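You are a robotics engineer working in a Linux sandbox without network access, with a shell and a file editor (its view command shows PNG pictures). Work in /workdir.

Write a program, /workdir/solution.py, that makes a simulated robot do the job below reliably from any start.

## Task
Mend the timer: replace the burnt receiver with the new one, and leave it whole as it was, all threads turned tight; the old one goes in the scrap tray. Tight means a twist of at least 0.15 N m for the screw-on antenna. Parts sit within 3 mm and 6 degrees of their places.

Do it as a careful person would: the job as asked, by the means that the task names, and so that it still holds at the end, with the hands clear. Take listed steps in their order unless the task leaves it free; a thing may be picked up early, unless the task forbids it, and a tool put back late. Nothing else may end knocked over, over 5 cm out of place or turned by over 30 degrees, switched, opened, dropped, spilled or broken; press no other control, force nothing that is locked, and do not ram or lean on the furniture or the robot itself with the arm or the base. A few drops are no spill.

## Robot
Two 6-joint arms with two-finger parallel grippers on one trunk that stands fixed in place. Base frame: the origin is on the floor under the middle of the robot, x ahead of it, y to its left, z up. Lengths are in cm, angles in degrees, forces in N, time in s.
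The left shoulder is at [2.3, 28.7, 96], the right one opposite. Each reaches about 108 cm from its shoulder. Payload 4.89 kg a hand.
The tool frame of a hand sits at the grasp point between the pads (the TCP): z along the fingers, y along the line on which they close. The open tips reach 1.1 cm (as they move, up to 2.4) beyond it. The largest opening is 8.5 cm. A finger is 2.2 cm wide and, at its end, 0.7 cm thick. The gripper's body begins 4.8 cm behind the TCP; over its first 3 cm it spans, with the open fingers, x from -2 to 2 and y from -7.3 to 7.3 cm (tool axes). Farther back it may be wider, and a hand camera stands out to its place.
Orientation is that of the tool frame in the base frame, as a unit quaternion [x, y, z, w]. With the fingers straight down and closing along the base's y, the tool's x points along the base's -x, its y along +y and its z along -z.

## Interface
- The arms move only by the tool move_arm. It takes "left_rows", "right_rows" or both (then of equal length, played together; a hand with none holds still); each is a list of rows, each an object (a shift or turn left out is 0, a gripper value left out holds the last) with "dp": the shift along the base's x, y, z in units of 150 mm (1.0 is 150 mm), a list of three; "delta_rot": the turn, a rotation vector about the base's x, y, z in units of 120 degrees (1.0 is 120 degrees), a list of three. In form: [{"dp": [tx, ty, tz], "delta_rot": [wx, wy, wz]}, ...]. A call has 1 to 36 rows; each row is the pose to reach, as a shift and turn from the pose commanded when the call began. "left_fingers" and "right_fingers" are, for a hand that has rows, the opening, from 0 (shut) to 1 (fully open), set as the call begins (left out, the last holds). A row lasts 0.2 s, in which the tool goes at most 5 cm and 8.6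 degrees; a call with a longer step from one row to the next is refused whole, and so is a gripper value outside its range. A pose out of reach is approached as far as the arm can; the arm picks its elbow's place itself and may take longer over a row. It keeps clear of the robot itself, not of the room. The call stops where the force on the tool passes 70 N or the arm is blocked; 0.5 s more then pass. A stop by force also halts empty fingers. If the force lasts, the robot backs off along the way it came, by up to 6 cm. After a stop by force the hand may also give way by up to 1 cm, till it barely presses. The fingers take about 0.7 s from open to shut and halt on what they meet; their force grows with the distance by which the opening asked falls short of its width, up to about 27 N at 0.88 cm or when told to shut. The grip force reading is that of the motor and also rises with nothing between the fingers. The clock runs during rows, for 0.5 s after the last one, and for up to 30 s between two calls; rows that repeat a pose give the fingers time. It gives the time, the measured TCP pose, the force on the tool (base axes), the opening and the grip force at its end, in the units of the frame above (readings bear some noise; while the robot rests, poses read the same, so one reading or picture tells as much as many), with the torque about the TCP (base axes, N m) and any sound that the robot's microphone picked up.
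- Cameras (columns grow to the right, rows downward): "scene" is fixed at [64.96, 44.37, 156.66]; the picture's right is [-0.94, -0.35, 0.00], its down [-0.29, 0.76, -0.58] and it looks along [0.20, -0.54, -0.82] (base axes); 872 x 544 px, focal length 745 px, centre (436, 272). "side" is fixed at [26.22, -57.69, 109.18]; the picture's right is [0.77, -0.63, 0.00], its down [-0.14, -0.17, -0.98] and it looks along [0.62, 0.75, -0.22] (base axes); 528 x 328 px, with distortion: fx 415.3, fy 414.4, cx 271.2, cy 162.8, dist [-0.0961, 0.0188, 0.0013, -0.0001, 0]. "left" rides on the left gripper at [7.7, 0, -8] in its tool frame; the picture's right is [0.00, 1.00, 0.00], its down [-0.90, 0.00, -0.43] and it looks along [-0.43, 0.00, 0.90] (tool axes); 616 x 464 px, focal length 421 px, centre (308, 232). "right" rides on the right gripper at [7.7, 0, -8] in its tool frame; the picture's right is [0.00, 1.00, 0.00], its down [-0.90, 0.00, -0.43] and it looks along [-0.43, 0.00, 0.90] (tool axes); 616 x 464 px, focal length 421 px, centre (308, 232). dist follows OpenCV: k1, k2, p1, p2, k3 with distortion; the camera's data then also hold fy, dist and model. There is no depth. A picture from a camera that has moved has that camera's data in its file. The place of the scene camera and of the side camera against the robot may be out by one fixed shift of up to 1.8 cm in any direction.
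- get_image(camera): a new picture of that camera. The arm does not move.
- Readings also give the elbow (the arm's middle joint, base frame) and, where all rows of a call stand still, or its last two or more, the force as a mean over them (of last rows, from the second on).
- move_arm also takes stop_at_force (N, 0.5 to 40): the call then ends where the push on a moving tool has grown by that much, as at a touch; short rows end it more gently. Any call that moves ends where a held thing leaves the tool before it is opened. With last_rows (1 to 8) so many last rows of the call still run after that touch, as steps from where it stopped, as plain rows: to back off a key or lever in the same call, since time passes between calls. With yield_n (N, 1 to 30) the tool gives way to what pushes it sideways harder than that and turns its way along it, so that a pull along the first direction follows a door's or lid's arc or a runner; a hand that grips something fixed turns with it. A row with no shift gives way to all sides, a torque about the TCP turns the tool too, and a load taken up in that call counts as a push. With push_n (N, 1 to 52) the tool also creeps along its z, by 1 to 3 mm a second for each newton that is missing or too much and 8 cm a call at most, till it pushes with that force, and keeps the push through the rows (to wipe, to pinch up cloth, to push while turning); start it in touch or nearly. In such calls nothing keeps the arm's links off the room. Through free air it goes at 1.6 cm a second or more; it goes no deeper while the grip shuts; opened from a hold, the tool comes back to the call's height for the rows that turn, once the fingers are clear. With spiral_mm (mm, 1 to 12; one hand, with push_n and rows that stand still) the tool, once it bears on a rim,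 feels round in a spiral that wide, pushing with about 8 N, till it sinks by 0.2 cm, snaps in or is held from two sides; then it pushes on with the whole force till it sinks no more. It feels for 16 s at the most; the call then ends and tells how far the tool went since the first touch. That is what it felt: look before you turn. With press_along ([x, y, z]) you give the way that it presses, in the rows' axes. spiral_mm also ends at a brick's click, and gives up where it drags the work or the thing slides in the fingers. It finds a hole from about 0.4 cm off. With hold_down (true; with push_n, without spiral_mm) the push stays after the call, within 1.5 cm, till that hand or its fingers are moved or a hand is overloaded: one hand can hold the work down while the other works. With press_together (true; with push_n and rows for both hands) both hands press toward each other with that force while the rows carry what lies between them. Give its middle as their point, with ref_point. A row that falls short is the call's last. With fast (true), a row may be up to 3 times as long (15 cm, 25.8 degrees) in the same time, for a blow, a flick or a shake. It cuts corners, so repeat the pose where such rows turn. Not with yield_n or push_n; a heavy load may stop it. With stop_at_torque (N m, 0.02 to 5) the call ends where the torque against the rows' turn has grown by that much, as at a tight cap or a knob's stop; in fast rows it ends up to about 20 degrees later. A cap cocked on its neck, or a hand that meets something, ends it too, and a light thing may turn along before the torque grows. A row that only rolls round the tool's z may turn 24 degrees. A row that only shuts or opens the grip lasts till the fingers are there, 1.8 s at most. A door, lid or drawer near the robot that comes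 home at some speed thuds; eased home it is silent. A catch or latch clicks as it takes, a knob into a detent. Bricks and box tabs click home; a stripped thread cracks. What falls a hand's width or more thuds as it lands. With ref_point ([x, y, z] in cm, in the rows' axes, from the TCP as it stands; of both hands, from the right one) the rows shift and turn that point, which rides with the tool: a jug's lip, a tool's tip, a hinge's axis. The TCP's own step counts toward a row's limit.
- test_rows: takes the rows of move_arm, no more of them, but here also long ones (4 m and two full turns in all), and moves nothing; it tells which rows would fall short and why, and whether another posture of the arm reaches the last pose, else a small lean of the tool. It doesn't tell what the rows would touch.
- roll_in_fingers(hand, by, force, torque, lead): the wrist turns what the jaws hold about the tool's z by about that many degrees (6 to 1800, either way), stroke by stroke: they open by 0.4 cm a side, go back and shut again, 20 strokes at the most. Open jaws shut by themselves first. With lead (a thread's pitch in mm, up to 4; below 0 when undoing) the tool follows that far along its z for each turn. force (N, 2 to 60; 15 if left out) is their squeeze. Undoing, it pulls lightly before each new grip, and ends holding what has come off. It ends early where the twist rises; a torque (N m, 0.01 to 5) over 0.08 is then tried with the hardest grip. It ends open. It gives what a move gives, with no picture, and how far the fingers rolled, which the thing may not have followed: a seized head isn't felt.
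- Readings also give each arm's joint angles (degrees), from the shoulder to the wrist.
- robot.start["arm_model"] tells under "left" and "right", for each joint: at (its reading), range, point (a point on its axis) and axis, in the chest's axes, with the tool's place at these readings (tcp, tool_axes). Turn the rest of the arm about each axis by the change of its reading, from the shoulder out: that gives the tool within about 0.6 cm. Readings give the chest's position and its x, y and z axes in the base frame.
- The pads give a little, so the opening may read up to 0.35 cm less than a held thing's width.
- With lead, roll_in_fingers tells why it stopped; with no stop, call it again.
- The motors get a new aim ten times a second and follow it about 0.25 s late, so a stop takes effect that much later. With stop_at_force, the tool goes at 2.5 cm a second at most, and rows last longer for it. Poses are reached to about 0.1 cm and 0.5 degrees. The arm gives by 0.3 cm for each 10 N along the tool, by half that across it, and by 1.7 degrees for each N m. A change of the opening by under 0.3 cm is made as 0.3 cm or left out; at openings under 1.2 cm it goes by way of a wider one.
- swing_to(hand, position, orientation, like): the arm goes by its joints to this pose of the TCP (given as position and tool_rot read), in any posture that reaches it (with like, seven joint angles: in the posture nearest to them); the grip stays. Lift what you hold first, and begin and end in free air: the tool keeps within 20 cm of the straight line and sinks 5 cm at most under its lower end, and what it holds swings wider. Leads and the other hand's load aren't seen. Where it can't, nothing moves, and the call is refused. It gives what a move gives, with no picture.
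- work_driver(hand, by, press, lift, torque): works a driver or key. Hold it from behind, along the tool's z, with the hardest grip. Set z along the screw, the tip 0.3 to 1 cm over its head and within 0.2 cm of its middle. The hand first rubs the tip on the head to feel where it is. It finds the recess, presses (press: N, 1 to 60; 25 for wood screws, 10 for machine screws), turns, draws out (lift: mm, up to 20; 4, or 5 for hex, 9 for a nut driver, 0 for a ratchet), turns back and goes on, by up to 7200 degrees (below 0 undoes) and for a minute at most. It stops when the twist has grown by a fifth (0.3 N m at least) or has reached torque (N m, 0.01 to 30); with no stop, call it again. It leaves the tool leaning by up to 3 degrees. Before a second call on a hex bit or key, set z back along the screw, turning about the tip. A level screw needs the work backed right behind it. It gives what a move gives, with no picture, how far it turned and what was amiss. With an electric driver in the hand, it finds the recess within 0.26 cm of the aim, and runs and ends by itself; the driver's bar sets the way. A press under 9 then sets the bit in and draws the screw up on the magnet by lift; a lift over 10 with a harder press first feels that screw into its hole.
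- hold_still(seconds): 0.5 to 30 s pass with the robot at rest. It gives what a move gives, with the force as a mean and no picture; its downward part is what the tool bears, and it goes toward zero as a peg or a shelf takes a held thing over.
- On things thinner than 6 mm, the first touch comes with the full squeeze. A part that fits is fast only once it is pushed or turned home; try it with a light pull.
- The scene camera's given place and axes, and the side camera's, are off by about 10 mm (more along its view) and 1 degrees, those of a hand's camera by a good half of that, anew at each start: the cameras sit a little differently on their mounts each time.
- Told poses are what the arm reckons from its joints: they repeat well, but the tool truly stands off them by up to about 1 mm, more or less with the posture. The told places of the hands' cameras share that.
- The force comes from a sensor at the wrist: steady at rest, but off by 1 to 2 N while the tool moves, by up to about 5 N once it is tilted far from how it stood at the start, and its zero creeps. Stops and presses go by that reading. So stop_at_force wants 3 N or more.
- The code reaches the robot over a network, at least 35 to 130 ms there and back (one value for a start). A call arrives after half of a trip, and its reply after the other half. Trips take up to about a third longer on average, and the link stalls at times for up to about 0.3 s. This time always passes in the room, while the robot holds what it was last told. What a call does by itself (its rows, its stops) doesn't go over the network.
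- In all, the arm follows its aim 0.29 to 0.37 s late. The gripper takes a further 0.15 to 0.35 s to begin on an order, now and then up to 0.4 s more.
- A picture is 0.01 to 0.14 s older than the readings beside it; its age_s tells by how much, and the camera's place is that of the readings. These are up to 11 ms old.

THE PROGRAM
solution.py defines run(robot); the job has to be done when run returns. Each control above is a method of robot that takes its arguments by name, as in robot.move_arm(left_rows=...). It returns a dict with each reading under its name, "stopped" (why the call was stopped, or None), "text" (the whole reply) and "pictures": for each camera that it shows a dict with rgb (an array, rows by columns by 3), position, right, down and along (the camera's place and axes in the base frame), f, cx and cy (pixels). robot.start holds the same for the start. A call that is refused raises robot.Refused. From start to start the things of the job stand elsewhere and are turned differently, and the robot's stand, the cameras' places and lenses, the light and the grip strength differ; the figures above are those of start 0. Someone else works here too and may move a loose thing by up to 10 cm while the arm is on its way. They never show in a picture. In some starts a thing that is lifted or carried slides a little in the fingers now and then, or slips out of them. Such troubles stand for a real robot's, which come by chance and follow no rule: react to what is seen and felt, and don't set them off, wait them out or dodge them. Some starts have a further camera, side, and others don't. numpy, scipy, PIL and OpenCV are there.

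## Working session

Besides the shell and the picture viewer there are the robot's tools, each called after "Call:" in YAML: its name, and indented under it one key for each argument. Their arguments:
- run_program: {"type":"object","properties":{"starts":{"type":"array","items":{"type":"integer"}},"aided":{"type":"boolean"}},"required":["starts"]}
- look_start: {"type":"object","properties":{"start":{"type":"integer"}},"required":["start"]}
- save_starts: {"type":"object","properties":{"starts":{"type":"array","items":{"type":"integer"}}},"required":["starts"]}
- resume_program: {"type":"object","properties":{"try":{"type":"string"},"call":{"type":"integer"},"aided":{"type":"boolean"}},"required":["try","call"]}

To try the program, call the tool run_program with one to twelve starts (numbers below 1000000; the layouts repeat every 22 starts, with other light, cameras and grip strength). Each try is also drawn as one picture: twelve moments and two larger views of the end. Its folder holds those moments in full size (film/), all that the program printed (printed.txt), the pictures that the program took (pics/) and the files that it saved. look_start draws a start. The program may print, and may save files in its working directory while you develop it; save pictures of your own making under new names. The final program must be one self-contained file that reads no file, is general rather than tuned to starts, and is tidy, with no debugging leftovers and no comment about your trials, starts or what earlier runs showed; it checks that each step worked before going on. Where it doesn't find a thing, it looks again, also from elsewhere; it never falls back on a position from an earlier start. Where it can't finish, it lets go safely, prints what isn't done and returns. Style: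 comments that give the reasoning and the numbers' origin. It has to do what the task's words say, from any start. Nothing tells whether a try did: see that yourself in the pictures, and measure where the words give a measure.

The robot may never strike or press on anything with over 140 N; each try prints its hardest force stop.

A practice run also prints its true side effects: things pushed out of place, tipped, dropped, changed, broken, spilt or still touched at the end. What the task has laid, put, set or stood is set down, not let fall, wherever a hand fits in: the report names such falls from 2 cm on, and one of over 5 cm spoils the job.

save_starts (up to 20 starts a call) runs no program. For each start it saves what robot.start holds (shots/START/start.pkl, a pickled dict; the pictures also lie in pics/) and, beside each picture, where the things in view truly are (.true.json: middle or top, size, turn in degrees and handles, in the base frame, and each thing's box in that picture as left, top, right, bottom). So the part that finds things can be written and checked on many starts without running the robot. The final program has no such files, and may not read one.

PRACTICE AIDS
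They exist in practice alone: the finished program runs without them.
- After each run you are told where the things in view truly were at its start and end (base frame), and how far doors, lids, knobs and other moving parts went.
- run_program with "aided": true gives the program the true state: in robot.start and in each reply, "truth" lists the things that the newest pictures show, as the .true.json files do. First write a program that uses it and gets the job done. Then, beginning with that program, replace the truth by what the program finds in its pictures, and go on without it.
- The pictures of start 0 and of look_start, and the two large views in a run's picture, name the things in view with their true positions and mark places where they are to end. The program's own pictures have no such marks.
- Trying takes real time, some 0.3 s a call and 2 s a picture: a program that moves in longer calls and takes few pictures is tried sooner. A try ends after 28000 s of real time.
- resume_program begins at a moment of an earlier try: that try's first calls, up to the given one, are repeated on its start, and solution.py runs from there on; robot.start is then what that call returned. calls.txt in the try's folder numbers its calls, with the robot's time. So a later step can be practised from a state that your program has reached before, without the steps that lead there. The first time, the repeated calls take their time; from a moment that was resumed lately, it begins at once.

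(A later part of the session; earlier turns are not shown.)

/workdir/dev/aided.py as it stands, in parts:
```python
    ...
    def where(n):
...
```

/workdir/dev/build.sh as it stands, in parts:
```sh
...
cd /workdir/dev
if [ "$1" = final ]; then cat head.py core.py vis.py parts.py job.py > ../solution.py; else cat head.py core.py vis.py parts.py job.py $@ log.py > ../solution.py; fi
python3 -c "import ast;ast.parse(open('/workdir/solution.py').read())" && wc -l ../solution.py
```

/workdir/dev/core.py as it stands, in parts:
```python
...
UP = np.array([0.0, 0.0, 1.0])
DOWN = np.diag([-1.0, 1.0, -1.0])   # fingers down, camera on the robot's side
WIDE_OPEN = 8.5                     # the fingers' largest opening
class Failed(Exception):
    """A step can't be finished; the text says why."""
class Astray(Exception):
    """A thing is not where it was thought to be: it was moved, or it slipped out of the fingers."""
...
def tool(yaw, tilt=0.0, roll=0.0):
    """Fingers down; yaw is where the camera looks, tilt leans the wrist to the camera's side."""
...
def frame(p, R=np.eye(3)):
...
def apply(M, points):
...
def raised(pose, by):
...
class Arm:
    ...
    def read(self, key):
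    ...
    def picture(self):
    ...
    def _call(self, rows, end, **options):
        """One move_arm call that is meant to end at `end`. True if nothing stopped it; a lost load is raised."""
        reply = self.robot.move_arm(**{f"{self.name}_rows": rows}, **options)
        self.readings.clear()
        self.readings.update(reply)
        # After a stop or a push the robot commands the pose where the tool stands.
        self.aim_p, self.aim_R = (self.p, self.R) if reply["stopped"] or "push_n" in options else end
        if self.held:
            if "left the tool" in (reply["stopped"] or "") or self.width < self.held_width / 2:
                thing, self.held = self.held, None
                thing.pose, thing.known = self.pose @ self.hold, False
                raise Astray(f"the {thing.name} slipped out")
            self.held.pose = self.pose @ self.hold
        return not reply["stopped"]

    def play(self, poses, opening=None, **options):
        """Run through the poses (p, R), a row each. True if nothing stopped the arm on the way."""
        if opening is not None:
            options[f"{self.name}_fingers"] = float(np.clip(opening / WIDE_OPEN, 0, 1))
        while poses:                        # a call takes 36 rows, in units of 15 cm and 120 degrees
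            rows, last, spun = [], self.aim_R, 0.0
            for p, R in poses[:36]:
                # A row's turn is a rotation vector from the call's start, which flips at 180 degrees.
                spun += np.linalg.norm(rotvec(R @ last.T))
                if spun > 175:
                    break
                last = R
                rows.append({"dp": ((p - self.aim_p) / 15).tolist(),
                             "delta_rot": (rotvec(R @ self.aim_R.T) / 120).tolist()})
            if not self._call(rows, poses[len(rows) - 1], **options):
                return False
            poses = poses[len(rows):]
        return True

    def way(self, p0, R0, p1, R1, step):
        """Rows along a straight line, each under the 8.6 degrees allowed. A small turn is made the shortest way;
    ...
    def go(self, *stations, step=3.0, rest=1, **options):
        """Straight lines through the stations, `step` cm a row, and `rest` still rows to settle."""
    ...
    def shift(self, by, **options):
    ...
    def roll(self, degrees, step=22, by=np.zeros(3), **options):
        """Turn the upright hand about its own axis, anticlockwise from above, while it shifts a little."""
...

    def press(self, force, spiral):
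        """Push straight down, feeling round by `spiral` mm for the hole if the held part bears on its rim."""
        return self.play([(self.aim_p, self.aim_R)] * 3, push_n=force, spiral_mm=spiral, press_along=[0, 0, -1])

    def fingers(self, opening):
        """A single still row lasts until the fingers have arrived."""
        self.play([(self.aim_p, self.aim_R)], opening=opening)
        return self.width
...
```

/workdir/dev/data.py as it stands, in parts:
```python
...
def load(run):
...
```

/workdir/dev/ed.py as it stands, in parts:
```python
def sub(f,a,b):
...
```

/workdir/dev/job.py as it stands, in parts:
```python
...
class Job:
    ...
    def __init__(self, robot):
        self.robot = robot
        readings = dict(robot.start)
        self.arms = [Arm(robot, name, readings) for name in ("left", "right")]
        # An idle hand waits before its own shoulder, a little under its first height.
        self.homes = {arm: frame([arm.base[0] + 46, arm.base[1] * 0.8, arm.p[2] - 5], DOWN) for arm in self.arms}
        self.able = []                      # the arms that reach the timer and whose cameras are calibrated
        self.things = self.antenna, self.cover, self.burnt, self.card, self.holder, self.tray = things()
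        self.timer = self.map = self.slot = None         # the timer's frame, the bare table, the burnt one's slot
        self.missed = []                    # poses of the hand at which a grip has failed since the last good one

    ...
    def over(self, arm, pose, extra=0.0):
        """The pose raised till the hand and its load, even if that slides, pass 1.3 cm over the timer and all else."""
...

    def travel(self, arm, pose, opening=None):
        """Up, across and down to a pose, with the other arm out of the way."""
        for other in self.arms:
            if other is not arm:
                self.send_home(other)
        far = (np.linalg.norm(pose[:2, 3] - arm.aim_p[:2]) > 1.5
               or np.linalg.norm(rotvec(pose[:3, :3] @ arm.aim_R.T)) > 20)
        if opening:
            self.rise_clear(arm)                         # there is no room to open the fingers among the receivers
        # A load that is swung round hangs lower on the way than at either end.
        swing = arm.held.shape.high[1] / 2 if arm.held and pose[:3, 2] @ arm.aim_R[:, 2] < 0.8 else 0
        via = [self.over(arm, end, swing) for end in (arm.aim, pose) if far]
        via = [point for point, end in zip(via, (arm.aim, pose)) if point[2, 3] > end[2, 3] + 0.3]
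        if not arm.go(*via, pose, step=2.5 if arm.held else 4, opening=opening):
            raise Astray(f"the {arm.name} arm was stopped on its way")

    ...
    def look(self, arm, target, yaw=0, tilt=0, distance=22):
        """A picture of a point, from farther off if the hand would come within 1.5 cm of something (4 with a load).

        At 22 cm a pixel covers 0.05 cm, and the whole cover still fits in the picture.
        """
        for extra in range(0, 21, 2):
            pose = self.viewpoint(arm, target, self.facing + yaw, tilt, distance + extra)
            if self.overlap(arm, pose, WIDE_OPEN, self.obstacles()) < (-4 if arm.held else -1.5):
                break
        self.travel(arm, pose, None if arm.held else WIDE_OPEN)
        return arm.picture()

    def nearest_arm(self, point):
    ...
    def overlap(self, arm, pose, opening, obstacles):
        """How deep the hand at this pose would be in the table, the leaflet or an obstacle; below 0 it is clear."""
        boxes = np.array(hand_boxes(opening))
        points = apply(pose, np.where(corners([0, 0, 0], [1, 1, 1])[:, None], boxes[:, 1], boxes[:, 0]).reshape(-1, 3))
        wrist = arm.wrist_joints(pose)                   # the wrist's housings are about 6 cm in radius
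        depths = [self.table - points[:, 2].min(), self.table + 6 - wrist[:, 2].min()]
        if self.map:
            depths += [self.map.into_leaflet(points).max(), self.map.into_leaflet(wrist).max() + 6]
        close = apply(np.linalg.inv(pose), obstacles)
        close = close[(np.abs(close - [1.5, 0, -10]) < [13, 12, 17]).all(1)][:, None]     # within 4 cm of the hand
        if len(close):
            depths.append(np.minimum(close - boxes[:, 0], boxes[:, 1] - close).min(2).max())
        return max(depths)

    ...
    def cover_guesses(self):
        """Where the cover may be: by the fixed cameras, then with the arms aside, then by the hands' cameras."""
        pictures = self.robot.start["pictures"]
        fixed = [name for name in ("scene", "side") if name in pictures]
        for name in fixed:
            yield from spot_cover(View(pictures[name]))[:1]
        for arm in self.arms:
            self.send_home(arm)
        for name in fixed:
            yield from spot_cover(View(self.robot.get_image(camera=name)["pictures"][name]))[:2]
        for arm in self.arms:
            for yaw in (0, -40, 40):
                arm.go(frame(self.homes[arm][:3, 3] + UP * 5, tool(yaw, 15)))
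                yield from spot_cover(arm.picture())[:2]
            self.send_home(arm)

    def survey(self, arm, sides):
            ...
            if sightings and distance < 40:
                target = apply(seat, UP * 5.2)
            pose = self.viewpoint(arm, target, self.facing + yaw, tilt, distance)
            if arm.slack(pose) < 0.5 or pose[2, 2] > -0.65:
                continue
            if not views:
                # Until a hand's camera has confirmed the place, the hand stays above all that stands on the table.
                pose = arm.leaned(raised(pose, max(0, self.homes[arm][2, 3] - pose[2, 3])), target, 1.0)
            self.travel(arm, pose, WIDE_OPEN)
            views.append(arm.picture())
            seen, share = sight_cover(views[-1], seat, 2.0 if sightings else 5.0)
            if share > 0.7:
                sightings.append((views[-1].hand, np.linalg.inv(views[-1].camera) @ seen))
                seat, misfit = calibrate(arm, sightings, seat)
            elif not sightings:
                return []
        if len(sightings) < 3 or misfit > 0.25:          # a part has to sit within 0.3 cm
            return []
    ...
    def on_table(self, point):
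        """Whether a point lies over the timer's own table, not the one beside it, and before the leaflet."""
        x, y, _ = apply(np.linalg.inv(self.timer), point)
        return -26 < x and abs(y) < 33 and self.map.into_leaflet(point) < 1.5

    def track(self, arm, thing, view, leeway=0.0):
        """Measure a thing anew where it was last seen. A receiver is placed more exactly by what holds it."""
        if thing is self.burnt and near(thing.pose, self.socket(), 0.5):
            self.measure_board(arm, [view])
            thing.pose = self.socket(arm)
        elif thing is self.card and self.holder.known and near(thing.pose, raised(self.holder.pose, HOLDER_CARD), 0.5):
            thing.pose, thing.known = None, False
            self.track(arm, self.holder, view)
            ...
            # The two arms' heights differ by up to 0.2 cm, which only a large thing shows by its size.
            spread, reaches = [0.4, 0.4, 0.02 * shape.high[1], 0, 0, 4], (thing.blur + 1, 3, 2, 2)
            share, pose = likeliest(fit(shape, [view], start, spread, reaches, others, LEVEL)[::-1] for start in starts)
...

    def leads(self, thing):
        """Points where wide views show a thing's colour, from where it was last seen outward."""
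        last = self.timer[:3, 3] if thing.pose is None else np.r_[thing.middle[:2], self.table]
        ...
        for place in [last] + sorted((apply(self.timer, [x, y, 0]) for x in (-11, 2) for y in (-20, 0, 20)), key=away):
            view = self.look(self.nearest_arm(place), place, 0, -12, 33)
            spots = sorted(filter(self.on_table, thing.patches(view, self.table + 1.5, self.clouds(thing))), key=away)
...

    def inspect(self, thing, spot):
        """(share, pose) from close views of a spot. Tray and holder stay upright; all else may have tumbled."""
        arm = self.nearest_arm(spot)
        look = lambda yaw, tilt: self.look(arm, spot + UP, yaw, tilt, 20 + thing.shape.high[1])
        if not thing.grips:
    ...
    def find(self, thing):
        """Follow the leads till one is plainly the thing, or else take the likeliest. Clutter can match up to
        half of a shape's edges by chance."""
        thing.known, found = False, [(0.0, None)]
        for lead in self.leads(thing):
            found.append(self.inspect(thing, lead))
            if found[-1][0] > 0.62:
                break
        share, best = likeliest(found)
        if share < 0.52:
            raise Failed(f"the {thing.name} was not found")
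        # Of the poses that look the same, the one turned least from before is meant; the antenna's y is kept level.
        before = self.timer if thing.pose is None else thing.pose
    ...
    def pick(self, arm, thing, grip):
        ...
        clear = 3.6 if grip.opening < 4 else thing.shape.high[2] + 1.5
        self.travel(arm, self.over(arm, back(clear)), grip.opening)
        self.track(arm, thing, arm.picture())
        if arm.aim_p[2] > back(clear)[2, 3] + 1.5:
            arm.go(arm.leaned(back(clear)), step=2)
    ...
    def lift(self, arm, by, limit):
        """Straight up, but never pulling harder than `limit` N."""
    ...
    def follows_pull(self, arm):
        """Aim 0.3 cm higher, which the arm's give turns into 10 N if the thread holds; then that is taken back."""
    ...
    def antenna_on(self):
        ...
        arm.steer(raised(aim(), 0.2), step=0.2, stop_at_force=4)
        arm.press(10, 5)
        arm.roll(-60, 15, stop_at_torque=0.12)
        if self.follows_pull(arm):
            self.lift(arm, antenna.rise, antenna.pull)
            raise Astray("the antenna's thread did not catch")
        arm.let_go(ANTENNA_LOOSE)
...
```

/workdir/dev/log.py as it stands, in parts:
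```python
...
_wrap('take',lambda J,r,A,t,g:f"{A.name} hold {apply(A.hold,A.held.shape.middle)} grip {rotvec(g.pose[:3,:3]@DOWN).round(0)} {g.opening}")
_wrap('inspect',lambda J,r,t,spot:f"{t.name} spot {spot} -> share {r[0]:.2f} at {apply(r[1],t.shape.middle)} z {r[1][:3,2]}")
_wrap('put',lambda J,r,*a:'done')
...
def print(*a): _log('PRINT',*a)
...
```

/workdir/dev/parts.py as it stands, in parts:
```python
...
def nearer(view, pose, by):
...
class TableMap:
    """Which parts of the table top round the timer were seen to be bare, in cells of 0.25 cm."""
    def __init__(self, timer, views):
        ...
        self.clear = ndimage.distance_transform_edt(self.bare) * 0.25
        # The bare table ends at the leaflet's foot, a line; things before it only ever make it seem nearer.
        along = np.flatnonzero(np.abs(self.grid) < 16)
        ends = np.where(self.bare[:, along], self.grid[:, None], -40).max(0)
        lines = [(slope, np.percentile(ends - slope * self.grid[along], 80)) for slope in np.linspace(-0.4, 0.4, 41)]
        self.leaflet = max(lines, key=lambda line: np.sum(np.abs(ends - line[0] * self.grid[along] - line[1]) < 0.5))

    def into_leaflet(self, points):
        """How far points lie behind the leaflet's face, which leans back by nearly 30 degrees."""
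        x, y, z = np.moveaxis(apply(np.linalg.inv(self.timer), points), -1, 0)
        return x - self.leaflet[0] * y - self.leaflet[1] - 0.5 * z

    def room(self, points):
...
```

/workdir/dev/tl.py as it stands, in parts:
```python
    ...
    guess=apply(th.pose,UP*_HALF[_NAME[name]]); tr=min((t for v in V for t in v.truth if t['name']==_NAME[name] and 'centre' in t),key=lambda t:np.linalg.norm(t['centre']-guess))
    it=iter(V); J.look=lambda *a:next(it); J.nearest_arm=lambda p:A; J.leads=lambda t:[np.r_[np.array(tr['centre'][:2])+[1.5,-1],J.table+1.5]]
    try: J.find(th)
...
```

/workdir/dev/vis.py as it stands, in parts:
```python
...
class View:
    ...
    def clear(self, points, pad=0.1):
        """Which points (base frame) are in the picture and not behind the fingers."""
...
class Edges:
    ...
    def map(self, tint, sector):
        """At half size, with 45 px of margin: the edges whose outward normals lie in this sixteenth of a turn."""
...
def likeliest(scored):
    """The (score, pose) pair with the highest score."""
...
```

```bash
cd /workdir/dev; cat > e_v6.py <<'EOF'
from ed import sub
# ---- leaflet
sub('parts.py','''        # The bare table ends at the leaflet's foot, a line; things before it only ever make it seem nearer.
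        along = np.flatnonzero(np.abs(self.grid) < 16)
        ends = np.where(self.bare[:, along], self.grid[:, None], -40).max(0)
        lines = [(slope, np.percentile(ends - slope * self.grid[along], 80)) for slope in np.linspace(-0.4, 0.4, 41)]
        self.leaflet = max(lines, key=lambda line: np.sum(np.abs(ends - line[0] * self.grid[along] - line[1]) < 0.5))

    def into_leaflet(self, points):
        """How far points lie behind the leaflet's face, which leans back by nearly 30 degrees."""
        x, y, z = np.moveaxis(apply(np.linalg.inv(self.timer), points), -1, 0)
        return x - self.leaflet[0] * y - self.leaflet[1] - 0.5 * z
''','''        self.leaflet = self.find_leaflet()

    def find_leaflet(self):
        """Slope, offset and ends of the leaflet's foot: the longest straight line behind the timer at which 1 cm
        of bare table ends. It is 42 cm long, so what doesn't show of it may lie to either side."""
        ahead = lambda cells: np.roll(self.bare, -cells, 0)
        x, y = (self.grid[k] for k in np.nonzero(ahead(-4) & self.bare & ~ahead(1) & ~ahead(4)))
        lines = product(np.linspace(-0.4, 0.4, 41), np.arange(4, 30, 0.25))
        on = max((np.abs(x - slope * y - offset) < 0.3 for slope, offset in lines), key=np.sum)
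        if on.sum() * 0.25 < 14:                         # the edges of other things are shorter than that
            return 0.0, self.grid[-1], self.grid[0], self.grid[-1]
        low, high = np.percentile(y[on], [2, 98])
        return *np.polyfit(y[on], x[on], 1), min(low, high - 42) - 1.5, max(high, low + 42) + 1.5

    def into_leaflet(self, points):
        """How far points lie behind the leaflet's face, which leans back by nearly 30 degrees."""
        x, y, z = np.moveaxis(apply(np.linalg.inv(self.timer), points), -1, 0)
        slope, offset, low, high = self.leaflet
        return np.min([x - slope * y - offset - 0.5 * z, y - low, high - y], 0)
''')
sub('job.py','''        return -26 < x and abs(y) < 33 and self.map.into_leaflet(point) < 1.5''','''        return -26 < x < 20 and abs(y) < 33 and self.map.into_leaflet(point) < 1.5''')
sub('job.py','''"""Whether a point lies over the timer's own table, not the one beside it, and before the leaflet."""''','''"""Whether a point lies over the timer's own table, not the one beside it, and is no drawing on the leaflet."""''')
# ---- tray's height
sub('job.py','''spread, reaches = [0.4, 0.4, 0.02 * shape.high[1], 0, 0, 4], (thing.blur + 1, 3, 2, 2)''','''spread, reaches = [0.4, 0.4, 0.3 if shape.high[1] > 4 else 0.04, 0, 0, 4], (thing.blur + 1, 3, 2, 2)''')
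# ---- homes
sub('job.py','''        # An idle hand waits before its own shoulder, a little under its first height.
        self.homes = {arm: frame([arm.base[0] + 46, arm.base[1] * 0.8, arm.p[2] - 5], DOWN) for arm in self.arms}''','''        # An idle hand waits close before its own shoulder, where the other arm can reach across in front of it.
        self.homes = {arm: frame([arm.base[0] + 30, arm.base[1], arm.p[2] - 5], DOWN) for arm in self.arms}''')
sub('job.py','''arm.go(frame(self.homes[arm][:3, 3] + UP * 5, tool(yaw, 15)))''','''arm.go(frame(self.homes[arm][:3, 3] + [16, 0, 5], tool(yaw, 15)))''')
sub('job.py','''        if self.map:
            depths +=''','''        depths += [15 - np.hypot(*(wrist - self.homes[other][:3, 3]).T[:2]).min()    # the robot's own margin
                   for other in self.arms if other is not arm]
        if self.map:
            depths +=''')
sub('job.py','''"""How deep the hand at this pose would be in the table, the leaflet or an obstacle; below 0 it is clear."""''','''"""How deep the hand at this pose would be in the table, the idle hand, the leaflet or an obstacle;
        below 0 it is clear."""''')
# ---- falling short
sub('core.py','''        """One move_arm call that is meant to end at `end`. True if nothing stopped it; a lost load is raised."""''','''        """One move_arm call that is meant to end at `end`. True if it ran through; a lost load is raised."""''')
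sub('core.py','''        # After a stop or a push the robot commands the pose where the tool stands.
        self.aim_p, self.aim_R = (self.p, self.R) if reply["stopped"] or "push_n" in options else end
''','''        # After a stop, a push or a row that fell short, the robot commands the pose where the tool stands.
        # The arm's give explains no more than 0.8 cm, for that takes 27 N.
        pushed = "push_n" in options
        through = not reply["stopped"] and (pushed or np.linalg.norm(self.p - end[0]) < 0.8)
        self.aim_p, self.aim_R = end if through and not pushed else (self.p, self.R)
''')
sub('core.py','''        return not reply["stopped"]

    def play''','''        return through

    def play''')
sub('core.py','''"""Run through the poses (p, R), a row each. True if nothing stopped the arm on the way."""''','''"""Run through the poses (p, R), a row each. True if the arm got to the last."""''')
sub('core.py','''    def press(self, force, spiral):
        """Push straight down, feeling round by `spiral` mm for the hole if the held part bears on its rim."""
        return self.play([(self.aim_p, self.aim_R)] * 3, push_n=force, spiral_mm=spiral, press_along=[0, 0, -1])
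''','''    def press(self, force, spiral):
        """Push straight down, feeling round by `spiral` mm for the hole if the held part bears on its rim."""
        search = {"spiral_mm": spiral} if spiral else {}
        if self.play([(self.aim_p, self.aim_R)] * 4, push_n=force, press_along=[0, 0, -1], **search) and spiral:
            # A search that has run its full time leaves the arm straining sideways; a stop by touch ends that.
            self.shift(UP * -0.8, step=0.1, rest=0, stop_at_force=3)
''')
sub('job.py','''    def travel(self, arm, pose, opening=None):
        """Up, across and down to a pose, with the other arm out of the way."""''','''    def travel(self, arm, pose, opening=None, roughly=False):
        """Up, across and down to a pose, with the other arm out of the way; roughly, as near as the arm gets."""''')
sub('job.py','''        if not arm.go(*via, pose, step=2.5 if arm.held else 4, opening=opening):
            raise Astray(f"the {arm.name} arm was stopped on its way")''','''        there = arm.go(*via, pose, step=2.5 if arm.held else 4, opening=opening)
        if arm.readings["stopped"] or not (there or roughly):
            raise Astray(f"the {arm.name} arm did not get where it should")''')
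sub('job.py','''self.travel(arm, pose, None if arm.held else WIDE_OPEN)''','''self.travel(arm, pose, None if arm.held else WIDE_OPEN, roughly=True)''')
sub('job.py','''            self.travel(arm, pose, WIDE_OPEN)
''','''            self.travel(arm, pose, WIDE_OPEN, roughly=True)
''')
sub('job.py','''        self.travel(arm, self.over(arm, back(clear)), grip.opening)
        self.track(arm, thing, arm.picture())
''','''        self.travel(arm, self.over(arm, back(clear)), grip.opening, roughly=True)
        if np.linalg.norm(arm.p - self.over(arm, back(clear))[:3, 3]) > 1:
            self.missed.append(back(0))
            raise Astray(f"the {arm.name} hand does not get over the {thing.name}")
        self.track(arm, thing, arm.picture())
''')
# ---- a second round of searching
sub('job.py','''    def leads(self, thing):
        """Points where wide views show a thing's colour, from where it was last seen outward."""''','''    def leads(self, thing, yaw):
        """Points where wide views show a thing's colour, from where it was last seen outward."""''')
sub('job.py','''view = self.look(self.nearest_arm(place), place, 0, -12, 33)''','''view = self.look(self.nearest_arm(place), place, yaw, -12, 33)''')
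sub('job.py','''    def inspect(self, thing, spot):''','''    def inspect(self, thing, spot, turned):''')
sub('job.py','''look = lambda yaw, tilt: self.look(arm, spot + UP, yaw, tilt, 20 + thing.shape.high[1])''','''look = lambda yaw, tilt: self.look(arm, spot + UP, yaw + turned, tilt, 20 + thing.shape.high[1])''')
sub('job.py','''        half of a shape's edges by chance."""
        thing.known, found = False, [(0.0, None)]
        for lead in self.leads(thing):
            found.append(self.inspect(thing, lead))
            if found[-1][0] > 0.62:
                break
        share, best = likeliest(found)
        if share < 0.52:
            raise Failed(f"the {thing.name} was not found")
''','''        half of a shape's edges by chance; if nothing does better, all is looked at anew from other sides."""
        thing.known, found = False, [(0.0, None)]
        for turned in (0, -25, 25):
            for lead in self.leads(thing, turned):
                found.append(self.inspect(thing, lead, turned))
                if found[-1][0] > 0.62:
                    break
            share, best = likeliest(found)
            if share > 0.52:
                break
        else:
            raise Failed(f"the {thing.name} was not found")
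''')
# ---- the antenna: no search unless needed
sub('job.py','''        arm.press(10, 5)
        arm.roll(-60, 15, stop_at_torque=0.12)
        if self.follows_pull(arm):
            self.lift(arm, antenna.rise, antenna.pull)
''','''        for spiral in (0, 5):                            # if it has missed the stud, it feels round for it
            arm.press(10, spiral)
            arm.roll(-60, 15, stop_at_torque=0.12)
            if not self.follows_pull(arm):
                break
        else:
            self.lift(arm, antenna.rise, antenna.pull)
''')
sub('log.py','''lambda J,r,t,spot:f"{t.name} spot''','''lambda J,r,t,spot,*a:f"{t.name} spot''')
sub('tl.py','J.leads=lambda t:','J.leads=lambda t,y:')
EOF
python3 e_v6.py && ./build.sh && awk 'length>120' head.py core.py vis.py parts.py job.py; cat > lf4.py <<'EOF'
exec(open('/workdir/dev/off.py').read())
D=pickle.load(open('/tmp/maps.pkl','rb'))
for r,d in D.items():
    M=TableMap.__new__(TableMap); M.bare,M.grid=d['bare'],d['grid']; t0=time.time(); L=M.find_leaflet(); t=d['true']
    print(r,np.round(L,2),'err',np.round([L[0]-t[0],L[1]-t[1],L[2]-t[2]+21,L[3]-t[2]-21],2),'%.2f'%(time.time()-t0))
EOF
python3 lf4.py; python3 --version
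```

```text
1918 ../solution.py
025_start54 [  0.11  14.6  -27.99  19.72] err [ 0.   -0.12 -1.33  4.38] 0.04
025_start55 [ -0.04  18.21 -14.02  34.52] err [-0.    0.01 -4.75  1.8 ] 0.04
025_start56 [  0.02  18.08 -26.58  20.08] err [ 0.   -0.17 -1.87  2.78] 0.04
025_start57 [ -0.12  10.6  -14.79  32.29] err [ 0.   -0.09 -3.92  1.16] 0.04
025_start58 [ -0.1    5.58 -27.26  18.76] err [ 0.01 -0.14 -3.02  0.99] 0.04
025_start59 [  0.12  14.07 -21.22  27.48] err [ 0.   -0.24 -3.34  3.36] 0.04
025_start60 [ -0.09   8.05 -26.56  21.06] err [ 0.   -0.12 -3.5   2.11] 0.04
025_start61 [  0.01  17.25 -14.55  32.3 ] err [-0.01 -0.21 -2.72  2.13] 0.04
025_start62 [ -0.09  10.8  -15.02  33.77] err [ 0.   -0.28 -5.4   1.39] 0.04
025_start63 [ -0.27   9.06 -32.52  15.52] err [-0.   -0.17 -5.85  0.19] 0.04
025_start64 [  0.05  11.58 -28.29  18.54] err [-0.   -0.2  -2.36  2.47] 0.04
025_start65 [  0.01   5.6  -15.78  29.54] err [-0.01  0.02 -1.6   1.72] 0.04
026_start65 [  0.01   5.6  -15.78  29.54] err [-0.01  0.02 -1.6   1.72] 0.04
027_start1 [ -0.08  16.44 -18.82  27.82] err [-0.01 -0.09 -2.82  1.82] 0.04
027_start12 [  0.02  18.06 -26.55  20.3 ] err [ 0.   -0.22 -1.94  2.91] 0.04
027_start14 [ -0.1    5.54 -27.22  18.72] err [ 0.   -0.16 -2.86  1.07] 0.04
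027_start17 [  0.01  17.04 -14.08  32.33] err [-0.01 -0.18 -2.38  2.03] 0.04
027_start20 [  0.05  11.55 -27.29  19.04] err [ 0.   -0.19 -1.42  2.9 ] 0.04
027_start4 [  0.14  10.11 -13.81  34.06] err [-0.   -0.1  -1.96  3.91] 0.02
027_start65 [  0.01   5.56 -16.03  29.53] err [-0.01  0.   -1.81  1.75] 0.02
027_start8 [ -0.02  12.76 -18.85  27.35] err [-0.   -0.25 -2.19  2.01] 0.02
028_start66 [  0.12  15.02 -16.54  30.54] err [ 0.   -0.21 -1.5   3.57] 0.02
028_start67 [ -0.07  16.42 -19.04  28.66] err [-0.01 -0.09 -2.97  2.73] 0.02
028_start68 [ -0.2   11.06 -19.3   28.05] err [-0.01 -0.08 -4.67  0.68] 0.02
028_start69 [ -0.08   9.04 -22.09  24.59] err [-0.01 -0.09 -3.17  1.51] 0.03
028_start70 [  0.14  10.12 -14.06  33.8 ] err [-0.01 -0.06 -2.09  3.77] 0.02
028_start71 [  0.19   7.29 -14.08  43.34] err [-0.   -0.06 -6.2   9.22] 0.02
028_start72 [  0.08   9.08 -30.06  17.06] err [ 0.01 -0.01 -1.78  3.34] 0.02
028_start73 [  0.07  15.05 -19.08  27.58] err [ 0.01 -0.17 -1.34  3.31] 0.03
028_start74 [ -0.02  12.83 -19.33  27.83] err [ 0.   -0.17 -2.68  2.48] 0.04
028_start75 [ -0.     7.3  -15.32  31.57] err [ 0.   -0.24 -2.64  2.25] 0.04
028_start76 [  0.11  14.64 -29.02  19.52] err [ 0.01 -0.14 -2.33  4.22] 0.04
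028_start77 [ -0.04  18.2  -16.21  34.21] err [-0.01 -0.08 -6.7   1.72] 0.04
Python 3.13.15
```

Call:
run_program:
  starts: [66,71,78,79,80,81,82,83,84,85,86,87]
  aided: true

```text
start 66: the program ran to its end; ended at 448 s after 240 calls; force stops 0; side effects: none; picture: runs/029_start66/film.png
truly, at the start (base frame, cm): timer cover middle [82.5, 0.0, 78.0], turned -90.0 degrees; receiver middle [74.1, 18.4, 76.7], turned -75.0 degrees; screw-on antenna middle [82.5, 0.0, 82.6], turned -90.0 degrees; scrap tray top [82.0, -19.0, 74.4], turned -90.0 degrees; scrap tray middle [82.0, -19.0, 75.2], turned -90.0 degrees; card holder middle [74.1, 18.4, 74.7], turned -75.0 degrees
truly, at the end (base frame, cm): timer cover middle [82.5, 0.0, 78.0], turned -90.0 degrees; receiver middle [82.5, -2.6, 78.1], turned -91.0 degrees; screw-on antenna middle [82.5, 0.0, 82.6], turned -16.0 degrees; burnt receiver middle [82.6, -18.1, 74.8], turned -113.0 degrees; scrap tray top [82.0, -19.0, 74.4], turned -90.0 degrees
[] ['The timer is mended.']

start 71: the program ran to its end; ended at 441 s after 246 calls; force stops 0; side effects: none; picture: runs/029_start71/film.png
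truly, at the start (base frame, cm): timer cover middle [77.5, 0.0, 78.0], turned -90.0 degrees; receiver middle [64.7, 12.8, 76.7], turned -60.0 degrees; screw-on antenna middle [77.5, 0.0, 82.6], turned -90.0 degrees; scrap tray top [77.0, -19.0, 74.4], turned -90.0 degrees; card holder middle [64.7, 12.8, 74.7], turned -60.0 degrees; scrap tray middle [77.0, -19.0, 75.2], turned -90.0 degrees
truly, at the end (base frame, cm): timer cover middle [77.5, 0.0, 78.0], turned -90.0 degrees; receiver middle [77.5, -2.6, 78.1], turned -90.0 degrees; screw-on antenna middle [77.5, 0.0, 82.6], turned -12.0 degrees; burnt receiver middle [77.6, -18.0, 74.8], turned -117.0 degrees; scrap tray top [77.0, -19.0, 74.4], turned -90.0 degrees
[] ['The timer is mended.']

start 78: the program ran to its end; ended at 463 s after 239 calls; force stops 0; side effects: none; picture: runs/029_start78/film.png
truly, at the start (base frame, cm): timer cover middle [77.5, 10.0, 78.0], turned -90.0 degrees; receiver middle [68.1, 22.4, 76.7], turned -80.0 degrees; screw-on antenna middle [77.5, 10.0, 82.6], turned -90.0 degrees; scrap tray top [78.8, -5.6, 74.4], turned -172.0 degrees; card holder middle [68.1, 22.4, 74.7], turned -80.0 degrees
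truly, at the end (base frame, cm): timer cover middle [77.5, 9.9, 78.0], turned -90.0 degrees; receiver middle [77.5, 7.4, 78.1], turned -90.0 degrees; screw-on antenna middle [77.5, 10.0, 82.6], turned -14.0 degrees; burnt receiver middle [79.6, -6.1, 74.8], turned -45.0 degrees; scrap tray top [78.8, -5.6, 74.4], turned -172.0 degrees
[] ['The timer is mended.']

start 79: the program ran to its end; ended at 446 s after 238 calls; force stops 0; side effects: none; picture: runs/029_start79/film.png
truly, at the start (base frame, cm): timer cover middle [87.5, -5.0, 78.0], turned -90.0 degrees; receiver middle [81.7, 11.6, 76.7], turned -74.0 degrees; screw-on antenna middle [87.5, -5.0, 82.6], turned -90.0 degrees; scrap tray top [87.0, -24.0, 74.4], turned -90.0 degrees; card holder middle [81.7, 11.6, 74.7], turned -74.0 degrees
truly, at the end (base frame, cm): timer cover middle [87.5, -5.0, 78.0], turned -90.0 degrees; receiver middle [87.5, 0.8, 78.1], turned -90.0 degrees; receiver middle [87.5, -7.6, 78.1], turned -90.0 degrees; screw-on antenna middle [87.5, -5.0, 82.6], turned -42.0 degrees; burnt receiver middle [86.9, -24.0, 74.8], turned -94.0 degrees; scrap tray top [87.0, -24.0, 74.4], turned -90.0 degrees
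[] ['The timer is mended.']

start 80: the program ran to its end; ended at 414 s after 229 calls; force stops 0; side effects: none; picture: runs/029_start80/film.png
truly, at the start (base frame, cm): timer cover middle [69.0, -47.7, 78.0], turned -135.0 degrees; receiver middle [73.4, -32.3, 76.7], turned -129.0 degrees; screw-on antenna middle [69.0, -47.7, 82.6], turned -135.0 degrees; scrap tray top [59.6, -42.3, 74.4], turned 92.0 degrees; scrap tray middle [59.6, -42.3, 75.2], turned 92.0 degrees; lap timer leaflet middle [78.2, -61.7, 87.3], turned -129.0 degrees
truly, at the end (base frame, cm): timer cover middle [69.0, -47.7, 78.0], turned -135.0 degrees; receiver middle [67.1, -49.6, 78.1], turned -136.0 degrees; screw-on antenna middle [69.0, -47.7, 82.6], turned -106.0 degrees; burnt receiver middle [60.1, -41.6, 74.8], turned -113.0 degrees; scrap tray top [59.6, -42.3, 74.4], turned 92.0 degrees; scrap tray middle [59.6, -42.3, 75.2], turned 92.0 degrees
[] ['The timer is mended.']

start 81: the program ran to its end; ended at 394 s after 225 calls; force stops 0; side effects: none; picture: runs/029_start81/film.png
truly, at the start (base frame, cm): timer cover middle [87.5, 15.0, 78.0], turned -90.0 degrees; receiver middle [77.6, 27.8, 76.7], turned -96.0 degrees; screw-on antenna middle [87.5, 15.0, 82.6], turned -90.0 degrees; scrap tray top [78.7, 16.3, 74.4], turned -94.0 degrees; card holder middle [77.6, 27.8, 74.7], turned -96.0 degrees; knurled nut middle [77.0, 57.7, 74.6], turned -90.0 degrees; knurled nut middle [77.0, 63.3, 74.6], turned -90.0 degrees; scrap tray middle [78.7, 16.3, 75.2], turned -94.0 degrees; contact board middle [85.5, 60.5, 74.8], turned -96.0 degrees
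truly, at the end (base frame, cm): timer cover middle [87.6, 15.0, 78.0], turned -90.0 degrees; receiver middle [87.5, 12.4, 78.1], turned -90.0 degrees; screw-on antenna middle [87.5, 15.0, 82.6], turned -16.0 degrees; burnt receiver middle [78.8, 16.5, 74.8], turned -100.0 degrees; scrap tray top [78.7, 16.3, 74.4], turned -94.0 degrees
[] ['The timer is mended.']

start 82: the program ran to its end; ended at 433 s after 242 calls; force stops 0; side effects: none; picture: runs/029_start82/film.png
truly, at the start (base frame, cm): timer cover middle [77.5, 10.0, 78.0], turned -90.0 degrees; receiver middle [70.0, 21.1, 76.7], turned -89.0 degrees; screw-on antenna middle [77.5, 10.0, 82.6], turned -90.0 degrees; scrap tray top [77.0, -9.0, 74.4], turned -90.0 degrees; knurled nut middle [67.0, 52.7, 74.6], turned -90.0 degrees; knurled nut middle [67.0, 58.3, 74.6], turned -90.0 degrees; contact board middle [75.5, 55.5, 74.8], turned -96.0 degrees; scrap tray middle [77.0, -9.0, 75.2], turned -90.0 degrees; card holder middle [70.0, 21.1, 74.7], turned -89.0 degrees; cell spacer middle [86.0, 55.5, 74.6], turned -86.0 degrees
truly, at the end (base frame, cm): timer cover middle [77.5, 10.0, 78.0], turned -90.0 degrees; receiver middle [77.5, 7.4, 78.1], turned -90.0 degrees; screw-on antenna middle [77.5, 10.0, 82.6], turned -20.0 degrees; burnt receiver middle [76.3, -10.2, 74.8], turned -121.0 degrees; scrap tray top [77.0, -9.0, 74.4], turned -90.0 degrees
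[] ['The timer is mended.']

start 83: the program ran to its end; ended at 486 s after 267 calls; force stops 0; side effects: none; picture: runs/029_start83/film.png
truly, at the start (base frame, cm): timer cover middle [82.5, 5.0, 78.0], turned -90.0 degrees; receiver middle [92.5, 25.6, 76.7], turned -99.0 degrees; screw-on antenna middle [82.5, 5.0, 82.6], turned -90.0 degrees; scrap tray top [82.0, -14.0, 74.4], turned -90.0 degrees; scrap tray middle [82.0, -14.0, 75.2], turned -90.0 degrees; knurled nut middle [72.0, 47.7, 74.6], turned -90.0 degrees; knurled nut middle [72.0, 53.3, 74.6], turned -90.0 degrees; contact board middle [80.5, 50.5, 74.8], turned -96.0 degrees; cell spacer middle [91.0, 50.5, 74.6], turned -86.0 degrees
truly, at the end (base frame, cm): timer cover middle [82.5, 5.0, 78.0], turned -90.0 degrees; receiver middle [82.5, 2.4, 78.1], turned -90.0 degrees; screw-on antenna middle [82.5, 5.0, 82.6], turned 93.0 degrees; burnt receiver middle [82.7, -12.9, 74.8], turned -109.0 degrees; scrap tray top [82.0, -14.0, 74.4], turned -90.0 degrees
['track Astray the antenna is not where it was share 0.05'] ['The timer is mended.']

start 84: the program ran to its end; ended at 1655 s after 816 calls; force stops 0; side effects: none; picture: runs/029_start84/film.png
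truly, at the start (base frame, cm): timer cover middle [87.5, 0.0, 78.0], turned -90.0 degrees; receiver middle [81.1, 20.1, 76.7], turned -56.0 degrees; screw-on antenna middle [87.5, 0.0, 82.6], turned -90.0 degrees; scrap tray top [77.7, 2.1, 74.4], turned -67.0 degrees; knurled nut middle [77.0, 42.7, 74.6], turned -90.0 degrees; knurled nut middle [77.0, 48.3, 74.6], turned -90.0 degrees; card holder middle [81.1, 20.1, 74.7], turned -56.0 degrees; contact board middle [85.5, 45.5, 74.8], turned -96.0 degrees; scrap tray middle [77.7, 2.1, 75.2], turned -67.0 degrees
truly, at the end (base frame, cm): timer cover middle [87.5, 0.0, 78.0], turned -90.0 degrees; receiver middle [87.5, -2.6, 78.1], turned -90.0 degrees; screw-on antenna middle [77.3, -14.4, 76.0], turned 79.0 degrees; burnt receiver middle [77.7, 2.0, 74.8], turned 8.0 degrees; scrap tray top [77.7, 2.2, 74.4], turned -66.0 degrees
['cover_on Astray the cover did not go down share 1.00', 'antenna_on Astray the antenna is not tight on its seat share 0.89', 'antenna_on Astray the fingers did not shut on the antenna share 0.98', 'track Astray the antenna is not where it was share 0.19', 'track Astray the antenna is not where it was share 0.54', 'track Astray the antenna is not where it was share 0.52', 'track Astray the antenna is not where it was share 0.35', 'track Astray the antenna is not where it was share 0.52'] ['Stopped, since the antenna was not found. Not done: sc']

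start 85: the program ran to its end; ended at 469 s after 252 calls; force stops 0; side effects: none; picture: runs/029_start85/film.png
truly, at the start (base frame, cm): timer cover middle [82.5, 10.0, 78.0], turned -90.0 degrees; receiver middle [83.9, 30.6, 76.7], turned -82.0 degrees; screw-on antenna middle [82.5, 10.0, 82.6], turned -90.0 degrees; scrap tray top [82.0, -9.0, 74.4], turned -90.0 degrees; scrap tray middle [82.0, -9.0, 75.2], turned -90.0 degrees; knurled nut middle [72.0, 52.7, 74.6], turned -90.0 degrees; card holder middle [83.9, 30.6, 74.7], turned -82.0 degrees
truly, at the end (base frame, cm): timer cover middle [82.5, 10.0, 78.0], turned -90.0 degrees; receiver middle [82.5, 7.4, 78.1], turned -90.0 degrees; screw-on antenna middle [82.5, 10.0, 82.6], turned -19.0 degrees; burnt receiver middle [81.5, -10.0, 74.8], turned -121.0 degrees; scrap tray top [82.0, -9.0, 74.4], turned -90.0 degrees; knurled nut middle [72.0, 52.7, 74.6], turned -90.0 degrees
['track Astray the cover is not where it was share 0.00'] ['The timer is mended.']

start 86: the program ran to its end; ended at 446 s after 240 calls; force stops 0; side effects: none; picture: runs/029_start86/film.png
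truly, at the start (base frame, cm): timer cover middle [77.5, 15.0, 78.0], turned -90.0 degrees; receiver middle [82.0, 35.9, 76.7], turned -92.0 degrees; screw-on antenna middle [77.5, 15.0, 82.6], turned -90.0 degrees; scrap tray top [77.0, -4.0, 74.4], turned -90.0 degrees; scrap tray middle [77.0, -4.0, 75.2], turned -90.0 degrees
truly, at the end (base frame, cm): timer cover middle [77.5, 15.0, 78.0], turned -90.0 degrees; receiver middle [77.5, 12.4, 78.1], turned -91.0 degrees; screw-on antenna middle [77.5, 15.0, 82.6], turned -19.0 degrees; burnt receiver middle [77.6, -3.0, 74.8], turned -116.0 degrees; scrap tray top [77.0, -4.0, 74.4], turned -90.0 degrees
[] ['The timer is mended.']

start 87: the program ran to its end; ended at 464 s after 241 calls; force stops 0; side effects: none; picture: runs/029_start87/film.png
truly, at the start (base frame, cm): timer cover middle [87.5, 5.0, 78.0], turned -90.0 degrees; receiver middle [77.6, 16.1, 76.7], turned -85.0 degrees; screw-on antenna middle [87.5, 5.0, 82.6], turned -90.0 degrees; scrap tray top [87.0, -14.0, 74.4], turned -90.0 degrees
truly, at the end (base frame, cm): timer cover middle [87.5, 5.0, 78.0], turned -90.0 degrees; receiver middle [87.5, 2.4, 78.1], turned -90.0 degrees; screw-on antenna middle [87.5, 5.0, 82.6], turned -19.0 degrees; burnt receiver middle [87.5, -13.3, 74.8], turned -114.0 degrees; scrap tray top [87.0, -14.0, 74.4], turned -90.0 degrees
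[] ['The timer is mended.']
```

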